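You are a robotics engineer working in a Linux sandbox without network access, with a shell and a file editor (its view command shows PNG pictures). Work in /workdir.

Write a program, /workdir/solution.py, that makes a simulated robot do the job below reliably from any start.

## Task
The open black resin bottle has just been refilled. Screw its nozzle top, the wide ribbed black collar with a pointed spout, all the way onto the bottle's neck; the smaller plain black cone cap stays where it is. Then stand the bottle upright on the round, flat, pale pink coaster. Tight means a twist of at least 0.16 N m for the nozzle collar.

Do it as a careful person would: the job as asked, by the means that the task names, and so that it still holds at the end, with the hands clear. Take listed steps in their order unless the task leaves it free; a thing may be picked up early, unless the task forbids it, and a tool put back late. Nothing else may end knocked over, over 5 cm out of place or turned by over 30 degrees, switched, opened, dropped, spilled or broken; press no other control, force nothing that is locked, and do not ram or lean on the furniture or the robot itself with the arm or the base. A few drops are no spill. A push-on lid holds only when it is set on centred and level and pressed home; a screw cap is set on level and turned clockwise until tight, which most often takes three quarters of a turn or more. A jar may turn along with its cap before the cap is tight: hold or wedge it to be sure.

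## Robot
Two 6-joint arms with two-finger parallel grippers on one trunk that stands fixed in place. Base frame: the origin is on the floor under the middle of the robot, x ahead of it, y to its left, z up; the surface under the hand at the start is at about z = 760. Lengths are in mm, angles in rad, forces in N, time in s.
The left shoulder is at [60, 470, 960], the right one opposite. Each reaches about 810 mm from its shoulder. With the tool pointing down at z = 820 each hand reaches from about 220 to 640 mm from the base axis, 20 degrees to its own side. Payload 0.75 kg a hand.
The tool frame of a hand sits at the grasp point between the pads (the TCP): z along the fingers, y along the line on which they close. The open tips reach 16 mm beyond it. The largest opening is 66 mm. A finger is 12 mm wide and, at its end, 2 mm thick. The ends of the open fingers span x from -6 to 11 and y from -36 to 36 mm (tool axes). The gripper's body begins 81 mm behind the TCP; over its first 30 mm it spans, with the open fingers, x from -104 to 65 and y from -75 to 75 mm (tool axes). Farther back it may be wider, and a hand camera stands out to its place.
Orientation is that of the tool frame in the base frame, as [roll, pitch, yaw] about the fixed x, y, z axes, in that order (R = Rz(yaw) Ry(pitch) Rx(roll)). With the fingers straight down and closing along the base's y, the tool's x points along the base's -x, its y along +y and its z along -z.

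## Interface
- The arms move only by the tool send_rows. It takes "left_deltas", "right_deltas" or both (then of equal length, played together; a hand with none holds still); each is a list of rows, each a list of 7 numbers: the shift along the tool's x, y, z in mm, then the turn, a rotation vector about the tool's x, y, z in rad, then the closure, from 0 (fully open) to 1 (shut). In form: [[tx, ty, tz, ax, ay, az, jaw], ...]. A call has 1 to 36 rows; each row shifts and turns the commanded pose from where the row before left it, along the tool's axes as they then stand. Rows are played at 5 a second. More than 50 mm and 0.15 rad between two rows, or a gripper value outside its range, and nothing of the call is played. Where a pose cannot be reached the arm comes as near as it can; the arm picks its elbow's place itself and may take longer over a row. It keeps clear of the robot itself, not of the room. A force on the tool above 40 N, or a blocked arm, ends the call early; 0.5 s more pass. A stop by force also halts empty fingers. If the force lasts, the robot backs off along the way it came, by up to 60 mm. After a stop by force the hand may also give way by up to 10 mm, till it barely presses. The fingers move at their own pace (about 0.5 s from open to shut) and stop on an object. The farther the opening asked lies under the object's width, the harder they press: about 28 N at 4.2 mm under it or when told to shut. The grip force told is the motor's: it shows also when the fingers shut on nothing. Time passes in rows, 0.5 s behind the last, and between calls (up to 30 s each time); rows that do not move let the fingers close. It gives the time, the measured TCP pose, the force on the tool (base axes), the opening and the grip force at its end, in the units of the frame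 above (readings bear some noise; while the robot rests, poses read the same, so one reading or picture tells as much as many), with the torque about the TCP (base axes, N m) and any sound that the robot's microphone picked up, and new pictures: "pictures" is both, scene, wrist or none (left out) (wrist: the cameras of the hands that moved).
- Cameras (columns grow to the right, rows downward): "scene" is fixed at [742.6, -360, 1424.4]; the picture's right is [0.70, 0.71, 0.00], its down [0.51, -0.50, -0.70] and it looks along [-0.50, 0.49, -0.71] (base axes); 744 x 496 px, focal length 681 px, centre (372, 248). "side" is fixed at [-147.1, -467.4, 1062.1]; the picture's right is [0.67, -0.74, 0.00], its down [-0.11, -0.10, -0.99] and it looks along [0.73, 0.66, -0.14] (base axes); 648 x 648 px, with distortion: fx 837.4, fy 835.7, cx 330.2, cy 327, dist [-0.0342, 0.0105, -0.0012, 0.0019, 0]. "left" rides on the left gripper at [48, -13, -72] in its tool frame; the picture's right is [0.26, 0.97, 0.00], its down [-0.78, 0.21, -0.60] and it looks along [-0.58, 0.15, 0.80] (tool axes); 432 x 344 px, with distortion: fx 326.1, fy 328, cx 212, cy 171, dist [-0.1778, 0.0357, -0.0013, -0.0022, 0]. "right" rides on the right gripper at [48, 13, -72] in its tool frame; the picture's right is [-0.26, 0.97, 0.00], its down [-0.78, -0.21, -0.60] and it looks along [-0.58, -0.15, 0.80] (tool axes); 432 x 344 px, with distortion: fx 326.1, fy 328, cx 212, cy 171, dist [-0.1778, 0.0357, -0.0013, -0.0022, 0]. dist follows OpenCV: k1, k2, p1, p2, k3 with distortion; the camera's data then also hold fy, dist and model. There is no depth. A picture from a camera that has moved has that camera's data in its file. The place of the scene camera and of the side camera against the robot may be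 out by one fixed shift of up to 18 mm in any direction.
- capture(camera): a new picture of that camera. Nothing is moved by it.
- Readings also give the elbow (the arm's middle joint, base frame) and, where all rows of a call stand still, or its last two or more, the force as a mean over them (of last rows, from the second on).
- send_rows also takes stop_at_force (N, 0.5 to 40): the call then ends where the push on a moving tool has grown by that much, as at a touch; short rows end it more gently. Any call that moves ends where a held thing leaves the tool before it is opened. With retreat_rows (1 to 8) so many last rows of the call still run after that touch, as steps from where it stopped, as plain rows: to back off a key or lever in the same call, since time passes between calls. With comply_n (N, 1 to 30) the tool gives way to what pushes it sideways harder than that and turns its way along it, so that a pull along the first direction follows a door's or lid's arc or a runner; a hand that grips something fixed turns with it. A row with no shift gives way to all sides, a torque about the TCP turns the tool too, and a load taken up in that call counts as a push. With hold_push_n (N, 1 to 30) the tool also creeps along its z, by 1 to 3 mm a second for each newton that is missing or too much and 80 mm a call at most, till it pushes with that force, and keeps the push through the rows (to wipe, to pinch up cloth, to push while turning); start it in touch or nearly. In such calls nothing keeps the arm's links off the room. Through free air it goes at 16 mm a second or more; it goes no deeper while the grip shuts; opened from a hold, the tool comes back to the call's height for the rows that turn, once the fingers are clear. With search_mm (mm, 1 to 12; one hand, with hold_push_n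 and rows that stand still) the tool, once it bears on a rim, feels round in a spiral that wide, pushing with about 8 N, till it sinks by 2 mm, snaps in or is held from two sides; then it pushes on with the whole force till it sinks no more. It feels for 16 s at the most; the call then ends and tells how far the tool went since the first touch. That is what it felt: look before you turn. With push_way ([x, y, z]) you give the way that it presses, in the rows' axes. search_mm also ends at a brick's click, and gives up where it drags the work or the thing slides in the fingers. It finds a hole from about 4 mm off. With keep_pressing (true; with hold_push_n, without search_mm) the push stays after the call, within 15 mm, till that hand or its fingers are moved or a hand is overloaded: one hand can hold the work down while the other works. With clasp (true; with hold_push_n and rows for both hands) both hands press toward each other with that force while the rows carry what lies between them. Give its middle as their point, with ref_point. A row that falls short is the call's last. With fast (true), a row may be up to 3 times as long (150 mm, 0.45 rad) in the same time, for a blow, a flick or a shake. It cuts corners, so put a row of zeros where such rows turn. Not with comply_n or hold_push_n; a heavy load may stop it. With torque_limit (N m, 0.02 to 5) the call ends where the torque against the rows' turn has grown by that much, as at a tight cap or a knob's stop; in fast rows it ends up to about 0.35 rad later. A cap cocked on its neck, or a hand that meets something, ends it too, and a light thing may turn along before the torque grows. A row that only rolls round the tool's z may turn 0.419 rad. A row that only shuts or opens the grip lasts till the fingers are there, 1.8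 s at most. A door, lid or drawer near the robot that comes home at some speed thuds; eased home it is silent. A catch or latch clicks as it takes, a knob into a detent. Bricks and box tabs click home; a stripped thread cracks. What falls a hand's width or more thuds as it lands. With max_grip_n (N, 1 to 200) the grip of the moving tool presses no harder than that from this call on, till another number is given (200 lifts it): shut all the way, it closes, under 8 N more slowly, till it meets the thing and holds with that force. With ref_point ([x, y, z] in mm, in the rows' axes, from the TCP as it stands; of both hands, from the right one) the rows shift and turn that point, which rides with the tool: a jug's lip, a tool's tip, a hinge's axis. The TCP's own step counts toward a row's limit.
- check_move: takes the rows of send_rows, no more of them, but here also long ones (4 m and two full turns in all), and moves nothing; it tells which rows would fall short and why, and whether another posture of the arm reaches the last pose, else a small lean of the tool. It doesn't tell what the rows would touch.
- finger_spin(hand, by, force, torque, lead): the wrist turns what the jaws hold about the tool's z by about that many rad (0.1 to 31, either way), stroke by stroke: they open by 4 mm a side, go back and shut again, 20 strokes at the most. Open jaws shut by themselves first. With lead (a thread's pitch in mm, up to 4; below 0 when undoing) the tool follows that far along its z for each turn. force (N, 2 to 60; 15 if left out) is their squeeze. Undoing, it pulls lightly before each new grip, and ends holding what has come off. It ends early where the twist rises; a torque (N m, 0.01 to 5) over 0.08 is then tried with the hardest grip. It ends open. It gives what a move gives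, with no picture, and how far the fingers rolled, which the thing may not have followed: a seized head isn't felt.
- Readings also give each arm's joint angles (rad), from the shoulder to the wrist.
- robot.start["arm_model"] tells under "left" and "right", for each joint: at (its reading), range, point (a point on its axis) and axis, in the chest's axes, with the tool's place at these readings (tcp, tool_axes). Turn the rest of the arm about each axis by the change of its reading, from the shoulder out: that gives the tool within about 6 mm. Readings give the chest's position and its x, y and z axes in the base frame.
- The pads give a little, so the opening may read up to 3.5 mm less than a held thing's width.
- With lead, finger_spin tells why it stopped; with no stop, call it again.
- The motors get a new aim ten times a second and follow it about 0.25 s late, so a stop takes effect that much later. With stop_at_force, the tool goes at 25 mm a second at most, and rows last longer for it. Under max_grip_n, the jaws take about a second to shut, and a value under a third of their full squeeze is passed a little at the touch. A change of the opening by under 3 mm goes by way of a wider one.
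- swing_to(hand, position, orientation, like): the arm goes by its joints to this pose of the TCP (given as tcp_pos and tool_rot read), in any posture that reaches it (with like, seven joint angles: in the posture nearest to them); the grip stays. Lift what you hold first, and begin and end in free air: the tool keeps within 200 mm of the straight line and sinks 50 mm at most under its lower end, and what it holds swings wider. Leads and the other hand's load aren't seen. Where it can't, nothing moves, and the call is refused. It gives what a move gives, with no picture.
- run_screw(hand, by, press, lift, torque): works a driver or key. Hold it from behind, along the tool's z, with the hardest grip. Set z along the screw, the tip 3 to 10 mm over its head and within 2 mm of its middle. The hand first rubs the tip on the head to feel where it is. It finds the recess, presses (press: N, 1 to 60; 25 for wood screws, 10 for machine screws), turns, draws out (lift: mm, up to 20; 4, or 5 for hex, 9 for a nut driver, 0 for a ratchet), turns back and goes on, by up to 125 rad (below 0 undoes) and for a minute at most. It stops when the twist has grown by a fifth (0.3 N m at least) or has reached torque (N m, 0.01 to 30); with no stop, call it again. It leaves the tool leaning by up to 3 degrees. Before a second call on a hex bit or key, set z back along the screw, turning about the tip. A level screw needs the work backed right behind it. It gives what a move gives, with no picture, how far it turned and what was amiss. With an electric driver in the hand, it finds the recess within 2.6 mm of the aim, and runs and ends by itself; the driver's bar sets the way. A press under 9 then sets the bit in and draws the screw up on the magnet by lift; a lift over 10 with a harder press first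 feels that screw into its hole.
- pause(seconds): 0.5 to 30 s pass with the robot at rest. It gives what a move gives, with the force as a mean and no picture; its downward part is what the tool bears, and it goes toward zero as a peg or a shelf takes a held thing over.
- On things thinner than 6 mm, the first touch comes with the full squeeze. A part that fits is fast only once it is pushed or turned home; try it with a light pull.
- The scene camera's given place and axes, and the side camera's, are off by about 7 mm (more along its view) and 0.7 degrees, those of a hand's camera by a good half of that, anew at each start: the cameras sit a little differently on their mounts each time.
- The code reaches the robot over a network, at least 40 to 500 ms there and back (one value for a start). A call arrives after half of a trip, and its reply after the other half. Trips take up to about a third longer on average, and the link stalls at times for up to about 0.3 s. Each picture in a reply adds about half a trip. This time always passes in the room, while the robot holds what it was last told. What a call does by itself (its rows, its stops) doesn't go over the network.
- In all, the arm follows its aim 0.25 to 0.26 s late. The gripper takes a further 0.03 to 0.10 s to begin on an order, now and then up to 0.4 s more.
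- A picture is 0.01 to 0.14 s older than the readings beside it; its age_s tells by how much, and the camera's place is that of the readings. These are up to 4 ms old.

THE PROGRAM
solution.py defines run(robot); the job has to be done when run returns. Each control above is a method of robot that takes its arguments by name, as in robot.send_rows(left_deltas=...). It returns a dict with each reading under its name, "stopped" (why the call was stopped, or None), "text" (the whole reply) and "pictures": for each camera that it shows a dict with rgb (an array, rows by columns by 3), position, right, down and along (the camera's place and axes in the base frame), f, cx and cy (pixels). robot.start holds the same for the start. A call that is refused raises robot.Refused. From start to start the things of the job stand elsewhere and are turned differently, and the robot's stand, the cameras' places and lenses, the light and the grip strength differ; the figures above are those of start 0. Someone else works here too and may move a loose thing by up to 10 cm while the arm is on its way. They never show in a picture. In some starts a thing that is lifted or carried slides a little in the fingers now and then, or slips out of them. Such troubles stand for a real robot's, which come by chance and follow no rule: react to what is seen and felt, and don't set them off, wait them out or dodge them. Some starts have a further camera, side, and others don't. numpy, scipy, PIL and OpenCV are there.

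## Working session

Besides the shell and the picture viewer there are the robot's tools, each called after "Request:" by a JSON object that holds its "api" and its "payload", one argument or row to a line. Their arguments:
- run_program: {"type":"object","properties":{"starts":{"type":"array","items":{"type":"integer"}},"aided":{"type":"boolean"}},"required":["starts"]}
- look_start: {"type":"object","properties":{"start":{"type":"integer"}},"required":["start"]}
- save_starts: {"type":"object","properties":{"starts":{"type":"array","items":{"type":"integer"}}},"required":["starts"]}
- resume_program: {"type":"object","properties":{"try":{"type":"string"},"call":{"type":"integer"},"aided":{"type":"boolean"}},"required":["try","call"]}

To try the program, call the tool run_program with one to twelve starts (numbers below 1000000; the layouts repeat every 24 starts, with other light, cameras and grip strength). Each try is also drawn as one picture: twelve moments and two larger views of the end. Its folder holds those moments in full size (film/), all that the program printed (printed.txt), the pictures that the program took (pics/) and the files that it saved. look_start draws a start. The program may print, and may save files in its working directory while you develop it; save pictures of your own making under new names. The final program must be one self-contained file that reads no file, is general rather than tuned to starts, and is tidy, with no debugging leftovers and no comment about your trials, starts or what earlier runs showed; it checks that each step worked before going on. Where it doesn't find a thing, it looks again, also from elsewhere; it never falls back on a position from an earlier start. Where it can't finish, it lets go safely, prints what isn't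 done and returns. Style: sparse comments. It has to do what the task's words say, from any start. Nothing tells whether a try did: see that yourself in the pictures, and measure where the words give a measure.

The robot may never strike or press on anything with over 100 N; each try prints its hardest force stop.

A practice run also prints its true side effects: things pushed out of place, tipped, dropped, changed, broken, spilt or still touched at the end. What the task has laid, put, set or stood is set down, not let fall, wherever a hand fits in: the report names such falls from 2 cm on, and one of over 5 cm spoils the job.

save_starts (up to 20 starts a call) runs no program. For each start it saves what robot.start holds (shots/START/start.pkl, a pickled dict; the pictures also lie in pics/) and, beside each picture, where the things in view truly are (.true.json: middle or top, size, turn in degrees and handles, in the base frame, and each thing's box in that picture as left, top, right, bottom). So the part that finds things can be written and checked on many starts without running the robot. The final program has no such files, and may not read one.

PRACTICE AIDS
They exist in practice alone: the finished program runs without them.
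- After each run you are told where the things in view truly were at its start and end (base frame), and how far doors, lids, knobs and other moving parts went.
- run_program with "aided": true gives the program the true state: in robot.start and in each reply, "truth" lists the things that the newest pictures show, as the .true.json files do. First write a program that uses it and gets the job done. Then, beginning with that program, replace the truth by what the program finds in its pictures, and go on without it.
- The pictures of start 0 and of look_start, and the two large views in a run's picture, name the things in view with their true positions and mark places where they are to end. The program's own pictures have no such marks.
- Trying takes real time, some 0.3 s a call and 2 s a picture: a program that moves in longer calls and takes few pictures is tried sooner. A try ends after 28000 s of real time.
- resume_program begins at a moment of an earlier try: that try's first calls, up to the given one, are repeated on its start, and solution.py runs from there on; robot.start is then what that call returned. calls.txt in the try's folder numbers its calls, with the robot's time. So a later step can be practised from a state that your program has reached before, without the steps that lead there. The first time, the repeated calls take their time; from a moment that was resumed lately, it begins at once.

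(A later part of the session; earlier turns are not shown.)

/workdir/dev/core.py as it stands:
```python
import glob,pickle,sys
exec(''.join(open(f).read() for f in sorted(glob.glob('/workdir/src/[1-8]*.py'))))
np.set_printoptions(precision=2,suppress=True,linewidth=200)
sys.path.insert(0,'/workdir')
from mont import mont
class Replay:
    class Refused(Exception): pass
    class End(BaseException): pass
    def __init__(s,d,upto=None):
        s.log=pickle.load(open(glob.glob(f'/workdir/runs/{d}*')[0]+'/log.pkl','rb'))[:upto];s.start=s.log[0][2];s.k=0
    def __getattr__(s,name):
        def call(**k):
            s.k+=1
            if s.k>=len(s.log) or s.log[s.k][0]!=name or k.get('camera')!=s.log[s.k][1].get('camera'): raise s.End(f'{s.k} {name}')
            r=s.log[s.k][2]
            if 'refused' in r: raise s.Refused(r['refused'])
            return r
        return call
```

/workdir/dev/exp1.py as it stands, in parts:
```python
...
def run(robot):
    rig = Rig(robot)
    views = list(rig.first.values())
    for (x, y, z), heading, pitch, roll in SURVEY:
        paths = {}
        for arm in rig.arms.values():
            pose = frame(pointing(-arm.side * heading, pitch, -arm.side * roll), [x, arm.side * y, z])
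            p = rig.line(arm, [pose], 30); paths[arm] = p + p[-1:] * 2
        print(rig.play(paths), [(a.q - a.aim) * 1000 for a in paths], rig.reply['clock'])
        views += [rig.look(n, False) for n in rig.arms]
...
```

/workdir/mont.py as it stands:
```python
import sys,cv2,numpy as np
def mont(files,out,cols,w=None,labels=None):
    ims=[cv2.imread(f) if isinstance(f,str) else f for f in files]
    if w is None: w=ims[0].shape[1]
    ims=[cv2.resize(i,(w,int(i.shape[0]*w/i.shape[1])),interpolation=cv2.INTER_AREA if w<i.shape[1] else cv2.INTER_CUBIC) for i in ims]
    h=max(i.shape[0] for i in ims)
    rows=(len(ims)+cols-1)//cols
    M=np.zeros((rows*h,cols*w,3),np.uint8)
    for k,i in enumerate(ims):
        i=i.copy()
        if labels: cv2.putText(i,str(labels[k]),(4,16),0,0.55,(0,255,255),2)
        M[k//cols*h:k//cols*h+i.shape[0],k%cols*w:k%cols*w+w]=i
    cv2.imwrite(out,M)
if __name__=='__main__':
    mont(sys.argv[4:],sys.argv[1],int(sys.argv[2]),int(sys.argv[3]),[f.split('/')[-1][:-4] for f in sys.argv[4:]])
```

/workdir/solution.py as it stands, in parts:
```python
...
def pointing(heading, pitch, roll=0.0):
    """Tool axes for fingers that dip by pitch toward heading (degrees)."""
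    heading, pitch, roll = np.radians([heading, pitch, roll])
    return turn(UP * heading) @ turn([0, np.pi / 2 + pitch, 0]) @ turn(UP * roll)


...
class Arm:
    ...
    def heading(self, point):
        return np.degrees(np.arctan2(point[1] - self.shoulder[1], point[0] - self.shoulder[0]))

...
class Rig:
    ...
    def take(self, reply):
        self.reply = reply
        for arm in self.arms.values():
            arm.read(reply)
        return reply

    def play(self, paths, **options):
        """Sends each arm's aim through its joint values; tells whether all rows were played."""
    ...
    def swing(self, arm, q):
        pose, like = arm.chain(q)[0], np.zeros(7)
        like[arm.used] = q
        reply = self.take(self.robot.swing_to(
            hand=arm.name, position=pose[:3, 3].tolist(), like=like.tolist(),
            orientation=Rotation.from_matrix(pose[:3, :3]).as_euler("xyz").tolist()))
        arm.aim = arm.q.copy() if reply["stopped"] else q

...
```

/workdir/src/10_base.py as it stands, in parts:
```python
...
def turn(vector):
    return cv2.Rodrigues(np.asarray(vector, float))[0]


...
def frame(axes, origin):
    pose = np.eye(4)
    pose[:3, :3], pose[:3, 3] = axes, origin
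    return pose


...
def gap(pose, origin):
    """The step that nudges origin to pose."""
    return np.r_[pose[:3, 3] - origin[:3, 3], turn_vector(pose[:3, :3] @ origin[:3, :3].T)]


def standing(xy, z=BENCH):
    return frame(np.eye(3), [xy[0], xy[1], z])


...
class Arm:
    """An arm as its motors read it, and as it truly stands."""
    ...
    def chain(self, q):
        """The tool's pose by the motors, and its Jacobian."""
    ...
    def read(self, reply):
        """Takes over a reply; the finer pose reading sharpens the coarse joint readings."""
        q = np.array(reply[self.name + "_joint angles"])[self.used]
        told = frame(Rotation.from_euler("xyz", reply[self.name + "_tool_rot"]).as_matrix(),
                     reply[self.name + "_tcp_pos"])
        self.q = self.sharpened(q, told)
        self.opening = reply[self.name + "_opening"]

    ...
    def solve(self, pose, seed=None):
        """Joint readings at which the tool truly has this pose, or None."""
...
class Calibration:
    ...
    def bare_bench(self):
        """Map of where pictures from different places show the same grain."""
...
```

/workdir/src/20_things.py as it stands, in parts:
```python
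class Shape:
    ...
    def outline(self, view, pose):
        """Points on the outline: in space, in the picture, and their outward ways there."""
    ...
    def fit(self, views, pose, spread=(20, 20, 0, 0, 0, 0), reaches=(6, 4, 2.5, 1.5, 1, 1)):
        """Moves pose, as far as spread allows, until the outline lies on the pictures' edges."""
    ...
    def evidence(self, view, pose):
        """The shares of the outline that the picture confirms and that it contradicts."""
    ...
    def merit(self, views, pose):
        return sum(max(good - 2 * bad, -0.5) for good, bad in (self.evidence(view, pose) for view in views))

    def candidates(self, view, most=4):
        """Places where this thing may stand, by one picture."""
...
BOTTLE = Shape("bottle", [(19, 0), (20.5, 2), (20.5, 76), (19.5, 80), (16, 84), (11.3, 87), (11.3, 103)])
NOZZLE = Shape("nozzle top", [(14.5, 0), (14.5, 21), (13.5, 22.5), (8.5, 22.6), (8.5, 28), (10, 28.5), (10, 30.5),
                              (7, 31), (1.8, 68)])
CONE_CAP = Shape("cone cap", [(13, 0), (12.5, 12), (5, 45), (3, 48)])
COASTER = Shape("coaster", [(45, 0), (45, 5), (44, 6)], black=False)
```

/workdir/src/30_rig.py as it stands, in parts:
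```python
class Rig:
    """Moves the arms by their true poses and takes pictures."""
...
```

```bash
cd /workdir; ls runs; cat runs/*_start0/printed.txt | tail -n +92 | grep -v miss | head -90
```

```text
003_start0
004_start0
004_start10
taken dict_keys(['stopped', 'text', 'taken', 'truth', 'pictures'])
True [array([ -2.51,  12.61, -11.33,   8.06,   0.38,  -4.75]), array([-1.26, 15.52, -9.9 ,  0.32, -4.05, -2.94])] 2.5
True [array([-0.15, -9.24, 12.02,  8.17, -6.75,  2.9 ]), array([ 0.27, -9.37,  9.84,  1.14, -3.62,  4.8 ])] 6.5
True [array([-2.45, 15.65, -0.92,  0.96, -2.53, -2.23]), array([ -6.64,  19.26, -10.32,   7.51,  -1.73, -11.69])] 10.7
True [array([ -4.25, -14.93,  16.06,   8.78,  -7.59,  -9.08]), array([-0.68, -8.02,  0.58,  0.83,  4.29, -4.69])] 13.8
True [array([-6.2 , 17.84, -4.79,  6.83,  3.23,  1.57]), array([ -5.77,  29.21, -16.5 ,   3.91,  10.75,  -1.11])] 18.1
True [array([-0.78, 14.65,  2.49, 12.19, -1.75, -6.13]), array([-2.96, 16.41, -6.36,  8.93, -0.14, -7.64])] 24.5
left 7 [-0.52 -0.18 -0.19  0.94 -0.83  0.24 -0.77  0.52  0.27 -0.45  0.74  0.21  1.05  0.3   0.75 -0.06  0.28 -0.06]
right 7 [ 0.55 -0.14  0.32 -0.87 -0.11 -1.07  0.59  0.2   0.07 -0.81 -0.11  0.22  1.02  0.37 -1.79 -0.72  0.21 -0.1 ]
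left surprise [ 0.42 -0.07 -0.5   0.03 -0.09 -0.02] q [ 0.65  0.35  2.17 -0.06 -0.61 -2.65] lag [ 1.03  3.86 -1.38 -1.15  8.97 -2.11] 51.2
left surprise [ 0.25  0.19 -0.08  0.04 -0.06  0.02] q [ 0.73  0.12  2.39 -0.07 -0.5   2.42] lag [-1.79 32.01  1.14 -0.44 -3.3   0.05] 58.1
left surprise [0. 0. 0. 0. 0. 0.] q [ 0.65  0.27  2.32 -0.07 -0.68 -0.02] lag [-1.67  5.12  8.83 -9.56  2.43  8.92] 63.2
left surprise [-0.24 -0.13 -0.04  0.01 -0.01  0.04] q [ 0.68  0.32  1.53 -0.07  1.37 -0.01] lag [-2.88  3.72 11.57 -0.86 -1.53  1.76] 68.0
left surprise [ 0.08  0.23  0.56 -0.   -0.01  0.05] q [ 0.55  0.45  1.7  -0.07  1.07 -0.01] lag [ 2.33 33.43  3.84 -3.16 -0.89  3.46] 76.2
left surprise [ 0.23 -0.2  -0.15  0.02 -0.02 -0.01] q [ 0.55  0.51  1.72 -0.07  0.98 -0.01] lag [-0.09  6.34  8.26 -0.26  0.76  2.11] 83.6
left surprise [ 0.04  0.18  0.31  0.02 -0.    0.  ] q [ 0.53  0.36  1.9  -0.07  0.95 -0.02] lag [ 0.65 24.95  6.18  0.66  4.88 -2.95] 91.0
left surprise [ 0.22 -0.03  0.04  0.03 -0.   -0.  ] q [ 0.53  0.17  1.73 -0.07  1.3  -0.01] lag [-0.32 23.85 -0.85 -0.39  1.1   1.75] 99.6
right surprise [ 0.29  0.26 -0.25  0.03 -0.07 -0.04] q [ 0.62  0.33  2.19  0.06 -0.68  2.7 ] lag [-2.89  3.78 -1.81 -1.55  7.9   4.6 ] 104.7
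right surprise [-0.03  0.22  0.06  0.01 -0.01  0.04] q [ 0.71  0.1   2.41  0.07 -0.56 -2.37] lag [-0.56 31.72 -1.21  5.71  1.15 -3.03] 112.1
right surprise [0. 0. 0. 0. 0. 0.] q [ 0.63  0.25  2.34  0.07 -0.74  0.07] lag [ 4.51  2.88 12.26  3.66  4.5  -5.16] 117.5
right surprise [ 0.24  0.08 -0.07  0.02  0.03  0.02] q [0.66 0.29 1.57 0.06 1.3  0.08] lag [ 0.09  3.5  15.1  -2.33 -5.49  3.81] 122.2
right surprise [ 0.24  0.19 -0.21 -0.02 -0.04 -0.02] q [0.53 0.41 1.72 0.06 1.02 0.08] lag [-2.81  9.92  7.22 -0.79  5.76 -1.56] 130.9
right surprise [ 0.02  0.23 -0.07 -0.02 -0.   -0.01] q [0.53 0.49 1.76 0.07 0.9  0.07] lag [-0.27 18.78  0.77 -0.42  5.11 -2.28] 138.0
right surprise [-0.14 -0.22 -0.01 -0.02  0.04  0.01] q [0.5  0.34 1.93 0.07 0.87 0.07] lag [-3.59 24.45 13.96 -0.27 -5.82 -4.72] 145.9
right surprise [ 0.27  0.22 -0.21  0.03 -0.06  0.03] q [0.5  0.14 1.76 0.07 1.24 0.07] lag [-1.88 33.03  1.43  2.85 -3.    0.04] 154.8
left 14 [-0.51 -0.23 -0.25  0.95 -0.81  0.24 -0.73  0.54  0.11 -0.35  0.64  0.2   1.03  0.27  0.71 -0.04  0.32 -0.06]
right 14 [ 0.55 -0.13  0.22 -0.87 -0.1  -1.08  0.55  0.19  0.01 -0.87 -0.09  0.22  1.01  0.35 -1.79 -0.74  0.23 -0.1 ]
scene [  4.27 -11.63  -0.15  -0.39   0.18  -0.34]
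right [ 0.14 -0.12 -0.02 -0.    0.02 -0.02]
left [-0.03  0.19  0.13 -0.02  0.03  0.03]
side [ -0.67  -3.12 -10.43   0.04  -0.43  -0.07]
left [ 0.14  0.17  0.12 -0.01 -0.01 -0.05]
right [-0.32  0.08  0.01 -0.01 -0.01  0.01]
left [-0.12 -0.02 -0.46 -0.07  0.    0.04]
right [ 0.21 -0.12  0.01 -0.01  0.03  0.02]
left [-0.2   0.11 -0.1   0.01  0.   -0.03]
right [-0.27 -0.32  0.16  0.02  0.   -0.02]
left [ 0.02 -0.11 -0.25 -0.02  0.01  0.06]
right [-0.05  0.16  0.11 -0.   -0.   -0.02]
left [-0.15 -0.02  0.38 -0.01  0.02  0.02]
right [-0.33 -0.05  0.23 -0.02 -0.01  0.  ]
left [ 0.   -0.16 -0.21  0.02 -0.01 -0.02]
right [-0.02 -0.19  0.02 -0.02  0.03 -0.01]
left [ 0.1  -0.18 -0.13  0.02 -0.05 -0.05]
left [ 0.14  0.12  0.02  0.03 -0.06  0.  ]
left [-0.31 -0.1  -0.08  0.01 -0.    0.06]
left [ 0.03  0.06  0.38 -0.01 -0.    0.04]
left [ 0.14 -0.13 -0.11  0.01 -0.01 -0.01]
left [ 0.01  0.12  0.27  0.01 -0.    0.  ]
left [ 0.19 -0.05  0.01  0.03 -0.    0.  ]
right [ 0.05  0.09 -0.    0.02 -0.05 -0.04]
right [-0.07 -0.02  0.11  0.01 -0.    0.02]
right [ 0.32  0.18 -0.28  0.03  0.02  0.02]
right [ 0.27  0.11 -0.15 -0.01 -0.02 -0.01]
right [-0.    0.23 -0.03 -0.02  0.   -0.01]
right [-0.13 -0.21  0.02 -0.02  0.04  0.01]
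right [ 0.23  0.18 -0.21  0.03 -0.05  0.02]
real 145 cpu 44
```

```bash
cd /workdir; cat > dev/t5.py <<'E'
from core import *
import sys
np.set_printoptions(precision=1,suppress=True,linewidth=220,formatter={'float':'{:6.1f}'.format})
R=Replay(sys.argv[1]);arms={n:Arm(n,R.start) for n in('left','right')}
cmd={n:a.chain(a.q)[0] for n,a in arms.items()}
for i,(name,k,r) in enumerate(R.log):
    if 'clock' not in r or i==0: continue
    for n,a in arms.items():
        q0,a0=a.q,a.aim;a.read(r)
        if name=='swing_to' and k['hand']==n: cmd[n]=frame(Rotation.from_euler('xyz',k['orientation']).as_matrix(),k['position'])
        elif n+'_deltas' in k:
            for row in k[n+'_deltas']: cmd[n]=cmd[n]@frame(turn(row[3:6]),row[:3])
        a.aim=a.solve(cmd[n],a.q)
        J=a.chain(a.q)[1];tau=J.T@np.r_[np.array(r[n+'_contact_force'])/1000,r[n+'_torque']]
        if n==sys.argv[2] and int(sys.argv[3])<=i<int(sys.argv[4]): print(f'{i:3d}',name[:5],'daim',np.clip((a.aim-a0)*1000,-999,999),'dq',np.clip((a.q-q0)*1000,-999,999),'lag',(a.q-a.aim)*1000,'tau',tau*[1,1,1,10,10,10])
E
python3 dev/t5.py 004_start10 right 55 103
```

```text
 55 send_ daim [   0.0    0.0    0.0    0.0    0.0    0.0] dq [   0.0    0.0    0.0    0.0    0.0    0.0] lag [   0.4    2.1    4.1   10.9   -3.2   -4.2] tau [   0.1    0.3    0.1    0.1   -0.2   -0.3]
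 56 send_ daim [   0.0    0.0    0.0    0.0    0.0    0.0] dq [   0.0    0.0    0.0    0.0    0.0    0.0] lag [   0.4    2.1    4.1   10.9   -3.2   -4.2] tau [   0.2   -0.2   -0.5   -0.0   -2.4   -0.4]
 57 send_ daim [   0.0    0.0    0.0    0.0    0.0    0.0] dq [   0.0    0.0    0.0    0.0    0.0    0.0] lag [   0.4    2.1    4.1   10.9   -3.2   -4.2] tau [   0.2    0.5    0.2    0.1   -0.2   -0.2]
 58 send_ daim [  -0.0    0.0   -0.0   -0.0    0.0    0.0] dq [  -0.1   -0.2    0.1    0.6   -0.3   -0.1] lag [   0.3    1.9    4.2   11.5   -3.5   -4.3] tau [  -0.4   -0.0    0.0   -0.5    0.2    0.2]
 59 send_ daim [   0.0    0.0    0.0    0.0    0.0    0.0] dq [   0.0    0.0    0.0    0.0    0.0    0.0] lag [   0.3    1.9    4.2   11.5   -3.5   -4.3] tau [  -0.1    0.3    0.2   -0.2    0.6    0.2]
 61 swing daim [  33.5  210.9  390.8   36.0 -999.0  362.2] dq [  32.7  210.6  380.8   24.1 -999.0  367.6] lag [  -0.5    1.7   -5.8   -0.5   17.3    1.1] tau [  -0.6   -3.3   -3.1    0.6  -10.6   -0.3]
 62 pause daim [  -0.0    0.0   -0.0   -0.0   -0.0    0.0] dq [  -0.6    2.5    4.8   -4.3  -11.8    0.3] lag [  -1.1    4.2   -1.0   -4.7    5.6    1.3] tau [   0.2   -3.1   -2.6   -1.3  -10.5   -0.7]
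 64 swing daim [  83.0 -255.6  220.8  -14.6  121.1 -999.0] dq [  81.2 -226.5  218.4  -10.3  118.4 -999.0] lag [  -2.8   33.2   -3.4   -0.4    2.9    4.2] tau [  -0.6    3.4   -1.0    1.5    5.6    0.3]
 65 pause daim [   0.0    0.0    0.0    0.0   -0.0   -0.0] dq [   0.3   -0.5    1.1    0.1   -0.6   -0.0] lag [  -2.6   32.8   -2.3   -0.3    2.3    4.2] tau [  -0.4    3.3   -1.1    1.0    5.0    0.4]
 67 swing daim [ -80.4  183.3  -83.2   12.9 -184.8  999.0] dq [ -77.2  150.5  -69.2    7.3 -175.1  999.0] lag [   0.6   -0.0   11.7   -5.9   11.9    2.5] tau [   0.2   -1.5    2.0   -0.4    1.2    0.0]
 68 pause daim [   0.0   -0.0   -0.0    0.0    0.0   -0.0] dq [   0.3    0.5   -0.7    2.0   -1.2   -0.1] lag [   0.9    0.4   11.0   -3.8   10.8    2.4] tau [   0.4   -1.9    1.3   -0.8   -0.9   -0.0]
 72 swing daim [  31.0   42.0 -782.2   35.7  999.0  -42.2] dq [  27.9   47.9 -783.4   37.1  999.0  -43.9] lag [  -2.2    6.3    9.9   -2.4   -0.7    0.7] tau [  -0.0    1.2    5.2   -2.0   29.7    0.5]
 73 pause daim [   0.0    0.0   -0.0   -0.0    0.0    0.0] dq [   0.6    0.1   -0.9    0.1    0.9    0.5] lag [  -1.6    6.4    9.0   -2.3    0.2    1.2] tau [  -0.1    1.4    4.8   -2.1   25.1    0.3]
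 75 send_ daim [-129.7  119.0  159.6    2.8 -292.6   -1.5] dq [-122.1  117.0  147.2    0.6 -287.9    0.4] lag [   6.0    4.4   -3.5   -4.5    4.9    3.1] tau [   0.0   -2.5   -2.3    0.4   -2.3    0.1]
 76 send_ daim [  -7.6    2.0   12.4    2.3   -4.7   -1.9] dq [  -9.2    4.8   10.8    4.6   -6.0   -3.1] lag [   4.3    7.2   -5.0   -2.2    3.5    1.8] tau [   0.2   -2.4   -1.8    1.1   -1.5    0.0]
 77 send_ daim [   1.7   -2.8    1.6   -2.3    1.3    1.3] dq [  -2.3    0.0    1.6    3.8   -0.8   -2.5] lag [   0.4   10.0   -5.1    3.8    1.4   -2.0] tau [   0.6   -2.2   -2.4    2.5   -6.4   -0.2]
 78 send_ daim [   4.0   -2.8   -0.0   -6.1    2.2    3.9] dq [   2.0    0.2    2.9   -8.6    0.3    4.3] lag [  -1.6   13.1   -2.2    1.4   -0.5   -1.6] tau [   0.2   -1.4   -2.6    2.3  -11.1    0.2]
 79 send_ daim [   1.9   -3.0   -2.9    2.5    1.9   -0.5] dq [   3.4   -0.5    1.2   -0.7    0.7    6.0] lag [  -0.1   15.6    1.9   -1.9   -1.7    4.9] tau [  -0.3    0.0    0.2   -0.7   -1.7    0.2]
 80 send_ daim [  -1.5   -2.5   -4.1    3.2    1.2   -6.5] dq [  -0.0    0.9   -0.9    0.4    7.5   -5.6] lag [   1.4   19.0    5.1   -4.7    4.6    5.9] tau [   0.2    1.7    3.6    0.2   15.6    0.6]
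 82 send_ daim [  -0.5   72.2   26.9    4.1 -111.9   -1.9] dq [  -0.3   55.9   20.7    4.0 -108.4   -7.1] lag [   1.5    2.7   -1.0   -4.8    8.2    0.8] tau [  -0.0   -2.4   -2.0   -0.8   -1.3   -1.0]
 83 send_ daim [  -0.1   16.3    6.1    0.1   -3.6    5.1] dq [  -1.1   14.7    8.1    7.2   -9.0    1.2] lag [   0.5    1.1    0.9    2.3    2.8   -3.1] tau [   0.1   -2.6   -2.4    0.8   -4.2   -0.3]
 84 send_ daim [   0.9    1.6   -1.9   -7.1    5.4    3.9] dq [  -0.3    3.1    0.3   -8.9   -0.5    5.1] lag [  -0.7    2.5    3.1    0.5   -3.1   -1.9] tau [   0.2   -1.8   -0.8    1.7    0.2   -0.0]
 85 send_ daim [   1.3   -1.5   -2.1    1.8    5.9   -1.1] dq [   0.6   -0.0    0.9    0.2   -0.5    2.3] lag [  -1.4    4.0    6.1   -1.1   -9.5    1.5] tau [   0.2   -1.8   -1.8    1.8   -7.1   -0.1]
 86 send_ daim [   0.7   -1.4   -3.2    1.6    6.5   -3.5] dq [   0.6    1.2    0.4   -0.7   10.4   -2.3] lag [  -1.6    6.5    9.7   -3.4   -5.6    2.7] tau [  -0.1    0.3    2.7   -0.1   13.9    0.7]
 87 send_ daim [   0.1   -2.6   -3.5    2.3   -3.9   -1.2] dq [   1.6   -0.8   -5.2    0.0    2.8   -0.2] lag [  -0.1    8.4    8.0   -5.6    1.1    3.6] tau [  -0.3    0.2    3.8   -2.4   23.4   -0.3]
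 89 send_ daim [ -30.0 -147.6  173.7    2.4  -32.6   -2.5] dq [ -23.9 -112.2  155.6    3.2  -25.3   -2.3] lag [   6.0   43.8  -10.2   -4.8    8.5    3.9] tau [   0.0    0.1   -4.6    0.5  -26.9   -0.6]
 90 send_ daim [  -6.1  -35.4   18.2   -0.9   -7.3   -0.2] dq [  -5.3  -37.5   21.9    3.0   -9.8    1.0] lag [   6.8   41.8   -6.5   -0.9    6.1    5.0] tau [  -0.3    0.1   -4.9   -0.4  -28.7   -0.2]
 91 send_ daim [  -0.7    2.0   -3.8   -3.9    2.5   -1.1] dq [  -5.8   -1.2    1.1   -0.0   -1.3   -4.9] lag [   1.7   38.5   -1.6    3.1    2.2    1.2] tau [  -0.1    0.2   -4.6    0.6  -27.0    0.2]
 92 send_ daim [   5.0    3.3   -4.9   -4.0    3.7    3.9] dq [   2.2   -0.5    0.4   -6.6   -0.4    7.3] lag [  -1.1   34.8    3.7    0.4   -1.9    4.7] tau [  -0.2    1.2   -1.1    0.1  -12.9    0.3]
 93 send_ daim [   2.9    3.8   -5.3    2.6    4.1   -3.5] dq [   0.6   -0.1   -1.9   -0.3    3.7   -4.7] lag [  -3.3   30.9    7.1   -2.6   -2.3    3.4] tau [   0.0    3.1    3.6   -2.3    8.3   -0.4]
 94 send_ daim [   2.2    3.8   -3.4    3.1    0.4    1.2] dq [   5.3   -1.3   -2.6    0.1   -0.7    0.1] lag [  -0.3   25.8    7.9   -5.5   -3.3    2.4] tau [  -0.0    2.5    3.7   -2.6   11.7   -1.0]
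 96 send_ daim [  -6.7 -188.3 -169.2    0.1  362.8    3.0] dq [  -3.7 -175.8 -161.9    5.1  359.5    1.3] lag [   2.7   38.3   15.3   -0.4   -6.7    0.6] tau [   0.1    3.2    2.4   -0.3   -2.9   -0.3]
 97 send_ daim [  -2.9  -12.6   -7.3   -5.0    3.3    1.8] dq [  -2.0  -10.6  -12.9   -4.2    8.0   -0.1] lag [   3.6   40.3    9.7    0.4   -2.0   -1.3] tau [  -0.0    3.2    2.2   -0.3   -4.3    0.3]
 98 send_ daim [  -0.9   -1.9    5.6   -0.8   -4.7    1.8] dq [  -1.2   -3.0   -1.7   -0.5    1.0    0.9] lag [   3.3   39.2    2.4    0.6    3.6   -2.3] tau [   0.3    1.8   -1.2    1.9  -18.6    0.0]
 99 send_ daim [   0.3    1.1    7.3   -0.3   -5.6    1.0] dq [  -2.1   -1.4    0.5    1.3   -4.4    0.9] lag [   0.9   36.7   -4.4    2.2    4.8   -2.4] tau [  -0.1   -0.1   -4.3   -0.3  -26.1   -0.6]
100 send_ daim [   2.4    2.5    6.8   -1.6   -1.2    0.1] dq [   4.9   -0.1    4.4   -7.1   -3.2    5.0] lag [   3.4   34.0   -6.8   -3.4    2.8    2.5] tau [  -0.6    0.1   -2.9   -1.5  -21.0   -0.1]
101 send_ daim [  -2.6    2.7    2.3    5.5    2.0   -4.9] dq [  -3.8   -0.5    7.5    8.9   -0.2   -6.3] lag [   2.2   30.8   -1.6   -0.0    0.5    1.1] tau [   0.2   -0.5   -4.1    2.0  -22.6   -0.0]
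```

```bash
cd /workdir; cat > dev/t6.py <<'E'
from core import *
import time
exec(open('/workdir/dev/exp1.py').read().replace('    rig = Rig(robot)','    global rig\n    rig = Rig(robot)').replace('print(','(lambda *a:0)('))
for d in ('004_start0','004_start10'):
    R=Replay(d);run(R)
    V=rig.calibration.views
    bb=rig.calibration.bare_bench();cv2.imwrite(f'/workdir/v/bare_{d}.png',bb.astype(np.uint8)*255)
    for v in V: v.grain=v.bare=None
    pickle.dump(V,open(f'/workdir/dev/{d}.pkl','wb'))
E
cat > dev/t7.py <<'E'
from core import *
import time
ims=[]
def crop(v,s,pose,z=300):
    P,U,W=s.outline(v,pose);c=(U.max(0)+U.min(0))/2;r=(U.max(0)-U.min(0)).max()*.6;k=z/2/r
    M=np.array([[k,0,z/2-k*c[0]],[0,k,z/2-k*c[1]]])
    im=cv2.warpAffine((255*(v.rgb[...,::-1]/255)**.6).astype(np.uint8),M,(z,z),flags=cv2.INTER_CUBIC)
    for u in U: cv2.circle(im,tuple(np.round((M@[*u,1])*16).astype(int)),12,(0,255,0),-1,cv2.LINE_AA,4)
    return im
if __name__=='__main__':
  for d in ('004_start0','004_start10'):
    V=pickle.load(open(f'/workdir/dev/{d}.pkl','rb'))
    for s in (BOTTLE,NOZZLE,CONE_CAP,COASTER):
        t=time.time();C=[]
        for v in V[:16]:
            for c in s.candidates(v):
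                if all(np.linalg.norm(c-o)>8 for o in C): C.append(c)
        t1=time.time()
        S=sorted([(s.merit(V[:16],p),p[:3,3].round(1).tolist()) for p in [s.fit(V[:16],c) for c in C]])[::-1]
        print(d,s.name,len(C),round(t1-t,1),round(time.time()-t1,1),[(round(float(a),1),b[:2]) for a,b in S[:4]])
        p=standing(S[0][1]);print('  ',np.array([s.evidence(v,p) for v in V[:16]]).T)
        print('   free',gap(s.fit(V,p,(5,5,5,.2,.2,0)),p))
        best=sorted(V,key=lambda v:-s.evidence(v,p)[0]*v.focal[0]/np.linalg.norm(v.pose[:3,3]-p[:3,3]))[:3]
        ims+=[crop(v,s,p) for v in best]
  mont(ims,'/workdir/v/a.png',6)
E
python3 dev/t6.py; python3 dev/t7.py; python3 mont.py v/b.png 2 400 v/bare*
```

```text
004_start0 bottle 53 0.9 26.7 [(6.2, [432.1, -88.9]), (0.2, [152.9, -286.3]), (0.1, [152.8, -296.6]), (-0.1, [167.6, 6.7])]
   [[0.82 0.54 0.32 0.93 0.   0.   0.99 0.81 0.   0.57 0.   0.   0.65 0.83 0.   0.  ]
 [0.   0.   0.05 0.   0.   0.   0.   0.05 0.   0.   0.   0.   0.01 0.   0.   0.  ]]
   free [ 0.07  0.12 -0.14  0.   -0.    0.  ]
004_start0 nozzle top 48 1.2 23.3 [(7.2, [505.0, -174.4]), (0.6, [427.0, -91.2]), (0.3, [437.3, -92.2]), (0.1, [172.1, 4.8])]
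   [[0.59 0.91 0.   0.82 0.   0.7  0.83 0.9  0.   0.93 0.   0.9  0.24 0.23 0.   0.93]
 [0.03 0.   0.   0.   0.   0.21 0.07 0.   0.   0.   0.   0.03 0.06 0.   0.   0.  ]]
   free [-0.18  0.02  1.   -0.   -0.    0.  ]
004_start0 cone cap 46 1.1 13.5 [(3.8, [676.2, -170.6]), (3.7, [503.3, -175.9]), (3.6, [504.1, -173.4]), (0.3, [424.8, -80.3])]
   [[0.   0.67 0.   0.16 0.   0.69 0.65 0.49 0.   0.73 0.   0.12 0.   0.4  0.   0.52]
 [0.   0.   0.   0.   0.   0.   0.01 0.24 0.   0.   0.   0.   0.   0.04 0.   0.05]]
   free [ 0.61  0.37  0.98  0.01 -0.07 -0.  ]
004_start0 coaster 15 0.8 4.8 [(4.5, [507.2, 188.9]), (4.5, [507.3, 189.0]), (-1.0, [671.3, -277.0]), (-1.4, [686.4, -274.5])]
   [[0.67 0.   0.75 0.52 0.72 0.   0.72 0.62 0.67 0.   1.   0.   0.22 0.   0.94 0.  ]
 [0.02 0.   0.02 0.48 0.   0.   0.   0.   0.22 0.   0.   0.   0.7  0.06 0.   0.  ]]
   free [-0.24 -0.1   2.26  0.    0.05 -0.  ]
004_start10 bottle 50 1.4 28.3 [(5.3, [355.2, 13.7]), (5.3, [355.2, 13.6]), (0.2, [149.4, -542.8]), (0.1, [149.9, -514.1])]
   [[0.74 0.11 0.81 0.94 0.   0.   0.98 0.9  0.   0.   0.   0.   0.66 0.52 0.   0.  ]
 [0.07 0.   0.   0.   0.   0.   0.   0.05 0.   0.   0.   0.   0.   0.05 0.   0.  ]]
   free [-0.3  -0.32 -0.28 -0.    0.    0.  ]
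004_start10 nozzle top 51 1.4 27.4 [(6.4, [448.5, -120.4]), (0.9, [358.9, 18.3]), (0.6, [351.6, 18.4]), (0.2, [154.5, -378.4])]
   [[0.79 0.93 0.   0.88 0.   0.58 0.9  0.88 0.   0.21 0.   0.   0.64 0.69 0.   0.76]
 [0.1  0.   0.   0.   0.   0.07 0.   0.   0.   0.01 0.   0.   0.04 0.18 0.   0.02]]
   free [-0.1  -0.11  1.   -0.    0.   -0.  ]
004_start10 cone cap 46 1.2 16.4 [(4.8, [619.5, -114.8]), (3.0, [448.6, -119.2]), (0.4, [363.3, 15.6]), (0.4, [349.3, 23.0])]
   [[0.41 0.73 0.   0.59 0.   0.83 0.52 0.57 0.   0.69 0.   0.   0.   0.68 0.   0.04]
 [0.   0.   0.   0.11 0.   0.   0.04 0.   0.   0.01 0.   0.   0.   0.   0.   0.  ]]
   free [ 0.6  -0.32  0.36  0.01 -0.04  0.  ]
004_start10 coaster 15 0.8 4.5 [(3.3, [405.5, 155.5]), (-1.7, [609.6, -223.6]), (-2.5, [789.4, -544.2]), (-2.5, [608.3, 371.3])]
   [[0.86 0.   0.94 0.55 0.36 0.   0.59 0.59 0.25 0.   0.62 0.   0.81 0.39 0.59 0.  ]
 [0.   0.   0.   0.44 0.44 0.   0.23 0.02 0.   0.   0.   0.   0.   0.25 0.25 0.  ]]
   free [-0.09 -0.08  1.04  0.01  0.02 -0.  ]
```

View /workdir/v/a.png

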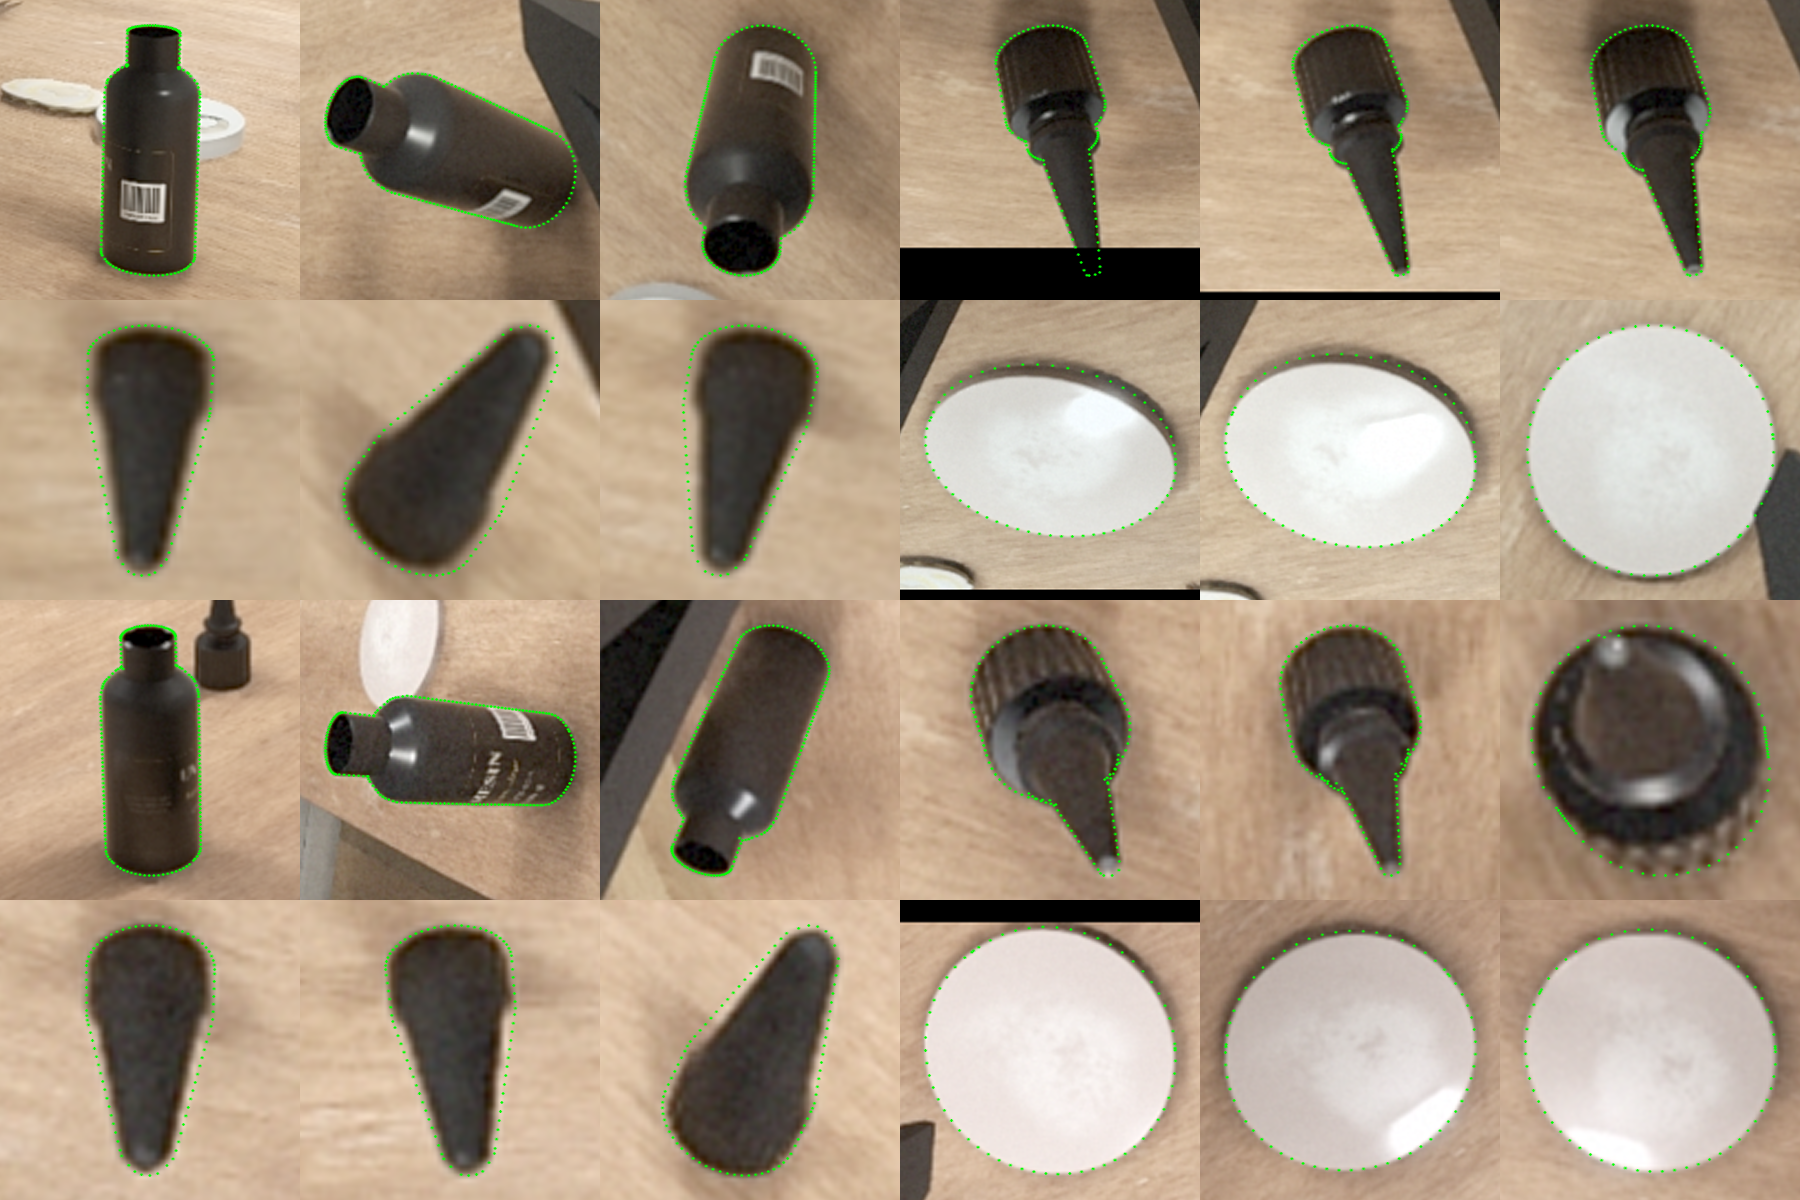

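View /workdir/v/b.png

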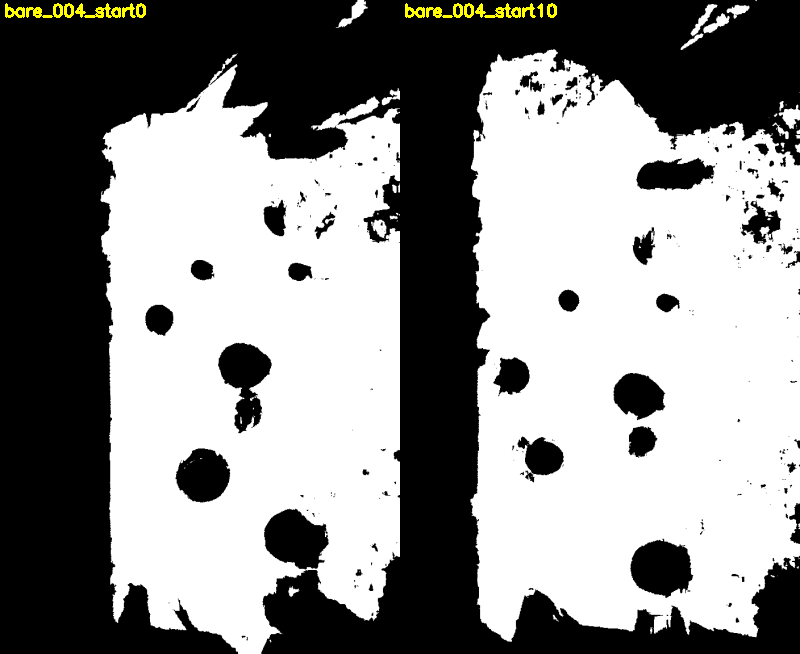

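```bash
cd /workdir; cat > dev/exp2.py <<'E'

def run(robot):
    np.set_printoptions(formatter={'float':'{:6.1f}'.format})
    rig = Rig(robot); A = list(rig.arms.values()); Q = {}
    for arm in A:
        p = [400, arm.side * 150, 930]
        Q[arm] = arm.solve(frame(pointing(arm.heading(p), 90), p)); rig.swing(arm, Q[arm])
    def go(tag, offs):
        rig.play({a: [Q[a] + np.asarray(o) / 1000 for o in offs] for a in A})
        print(tag, *[x for a in A for x in ('| q', (a.q - Q[a]) * 1000, 'lag', (a.q - a.aim) * 1000)])
    s = np.array([1, 3, 2, 1, 1.3, 1])
    for k in [*range(1, 17), *range(15, -9, -1)]: go('stair', [s * k])
    for k in range(3):
        rig.take(robot.pause(seconds=3)); go('pause', [s * -8])
    rng = np.random.default_rng(0); big = np.array([20, 60, 45, 25, 30, 25])
    for sign in (1, -1):
        for k in range(6):
            t = rng.uniform(-5, 5, 6)
            go('back ', [t + sign * big * f for f in (1, 1, .8, .6, .4, .2, 0, 0)])
    for sign in (1, -1):
        for k in range(6):
            t = rng.uniform(-5, 5, 6)
            go('ease ', [t + sign * big * f for f in (1, 1, .6, .4, .3, .2, .15, .1, .07, .04, .02, 0, 0)])
    for k in range(8):
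        t = rng.uniform(-5, 5, 6)
        go('dith ', [t + big * .6 * (1 - i / 16) * (1 if i // 2 % 2 else -1) for i in range(17)])
    for k in range(8):
        t = rng.uniform(-5, 5, 6)
        go('dith1', [t + big * .8 * (1 - i / 16) * (-1) ** i for i in range(17)])
E
cat src/[123]*.py dev/exp2.py src/90_debug.py > solution.py
```

```text
(no output)
```

Request:
{"api": "run_program", "payload": {
  "starts": [10],
  "aided": true
}}

```text
start 10: the program ran to its end; ended at 52 s after 49 calls; force stops 0; side effects: none; picture: runs/005_start10/film.png
truly, at the start (base frame, mm): resin bottle middle [357.0, 14.0, 811.0], turned 138.0 degrees; resin coaster middle [407.0, 156.0, 763.0], turned 177.0 degrees; nozzle collar middle [450.0, -120.0, 794.0], turned -90.0 degrees; pointed cap middle [620.0, -115.0, 784.0], turned -90.0 degrees; agate palette middle [575.0, 131.0, 763.0], turned -90.0 degrees; flower earring middle [570.0, 32.0, 769.0], turned -90.0 degrees; flower earring middle [573.0, 68.0, 769.0], turned -90.0 degrees; round silicone mould middle [568.0, 50.0, 765.0], turned -90.0 degrees; finished ring middle [615.0, -207.0, 765.0], turned -70.0 degrees; trinket dish middle [615.0, -225.0, 767.0], turned -90.0 degrees; finished ring middle [614.0, -242.0, 765.0], turned -10.0 degrees; torch button middle [572.0, -335.0, 773.0], slid to -0.0 (shut 0.0, open 2.0); tweezers middle [620.0, 272.0, 764.0], turned 7.0 degrees; tweezer leaf middle [611.0, 276.0, 764.0], turned to -0.0 degrees (shut 0.0, open 5.0)
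truly, at the end (base frame, mm): resin bottle middle [357.0, 14.0, 811.0], turned 138.0 degrees; resin coaster middle [407.0, 156.0, 763.0], turned 177.0 degrees; nozzle collar middle [450.0, -120.0, 794.0], turned -90.0 degrees; agate palette middle [575.0, 131.0, 763.0], turned -90.0 degrees; flower earring middle [573.0, 68.0, 769.0], turned -90.0 degrees; round silicone mould middle [568.0, 50.0, 765.0], turned -90.0 degrees; pointed cap middle [620.0, -115.0, 784.0], turned -90.0 degrees; flower earring middle [570.0, 32.0, 769.0], turned -90.0 degrees; finished ring middle [615.0, -207.0, 765.0], turned -70.0 degrees; trinket dish middle [615.0, -225.0, 767.0], turned -90.0 degrees; finished ring middle [614.0, -242.0, 765.0], turned -10.0 degrees; tweezers middle [620.0, 272.0, 764.0], turned 7.0 degrees; tweezer leaf middle [611.0, 276.0, 764.0], turned to -0.0 degrees (shut 0.0, open 5.0); torch button middle [572.0, -335.0, 773.0], slid to -0.0 (shut 0.0, open 2.0); curing torch middle [620.0, -335.0, 773.0], turned 0.0 degrees; flower dish middle [605.0, 345.0, 767.0], turned -90.0 degrees
truly, parts that move: torch button slides from 0 (shut) to 2 (open) mm: -0 at the start, -0 to -0 on the way, -0 at the end; tweezer leaf turns from 0 (shut) to 5 (open) degrees: -0 at the start, -0 to -0 on the way, -0 at the end; pink flower case lid turns from 0 (shut) to 125 (open) degrees: -0 at the start, -0 to -0 on the way, -0 at the end
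-2.3    1.9]
stair | q [  -4.6   27.8    3.2   -1.9   -3.0   -8.4] lag [   0.4   42.8   13.2    3.1    3.5   -3.4] | q [  -6.1   28.2   -2.4   -1.9   -4.7   -2.8] lag [  -1.1   43.2    7.6    3.1    1.8    2.2]
stair | q [  -6.4   23.9   -1.0   -2.0   -3.5  -10.0] lag [  -0.4   41.9   11.0    4.0    4.3   -4.0] | q [  -6.0   27.4   -3.2   -2.1   -5.2   -2.7] lag [  -0.0   45.4    8.8    3.9    2.6    3.3]
stair | q [  -6.3   17.6   -1.5   -9.0   -9.2   -8.2] lag [   0.7   38.6   12.5   -2.0   -0.1   -1.2] | q [  -6.0   23.1   -2.9   -3.6   -7.8   -2.3] lag [   1.0   44.1   11.1    3.4    1.3    4.7]
stair | q [  -6.7   17.0   -2.3   -9.1   -9.3   -8.5] lag [   1.3   41.0   13.7   -1.1    1.1   -0.5] | q [  -7.0   21.8   -3.9   -5.8   -7.4   -2.6] lag [   1.0   45.8   12.1    2.2    3.0    5.4]
pause | q [  -7.4   15.1   -7.2   -9.0   -7.4   -9.1] lag [   0.6   39.1    8.8   -1.0    3.0   -1.1] | q [  -7.4   19.5   -9.2   -5.7   -7.8   -3.0] lag [   0.6   43.5    6.8    2.3    2.6    5.0]
pause | q [  -7.8   13.8  -10.0   -8.8   -7.8   -7.8] lag [   0.2   37.8    6.0   -0.8    2.6    0.2] | q [  -8.1   17.6  -12.0   -5.6   -7.3   -2.0] lag [  -0.1   41.6    4.0    2.4    3.1    6.0]
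pause | q [  -8.4   11.4  -10.9   -8.9   -7.1   -8.3] lag [  -0.4   35.4    5.1   -0.9    3.3   -0.3] | q [  -8.1   15.3  -13.1   -6.0   -7.0   -1.9] lag [  -0.1   39.3    2.9    2.0    3.4    6.1]
  REFUSED send_rows row 1 steps farther than a row can; nothing moved
Traceback (most recent call last):
  File "solution.py", line 628, in run
    try: _run(L)
         ~~~~^^^
  File "solution.py", line 596, in run
    go('back ', [t + sign * big * f for f in (1, 1, .8, .6, .4, .2, 0, 0)])
    ~~^^^^^^^^^^^^^^^^^^^^^^^^^^^^^^^^^^^^^^^^^^^^^^^^^^^^^^^^^^^^^^^^^^^^^
  File "solution.py", line 586, in go
    rig.play({a: [Q[a] + np.asarray(o) / 1000 for o in offs] for a in A})
    ~~~~~~~~^^^^^^^^^^^^^^^^^^^^^^^^^^^^^^^^^^^^^^^^^^^^^^^^^^^^^^^^^^^^^
  File "solution.py", line 534, in play
    reply = self.take(self.robot.send_rows(**rows, **options))
                      ~~~~~~~~~~~~~~~~~~~~^^^^^^^^^^^^^^^^^^^
  File "solution.py", line 616, in call
    try: r = getattr(s.r, name)(**k)
             ~~~~~~~~~~~~~~~~~~^^^^^
Refused: row 1 steps farther than a row can; nothing moved

real 39 cpu 0
```

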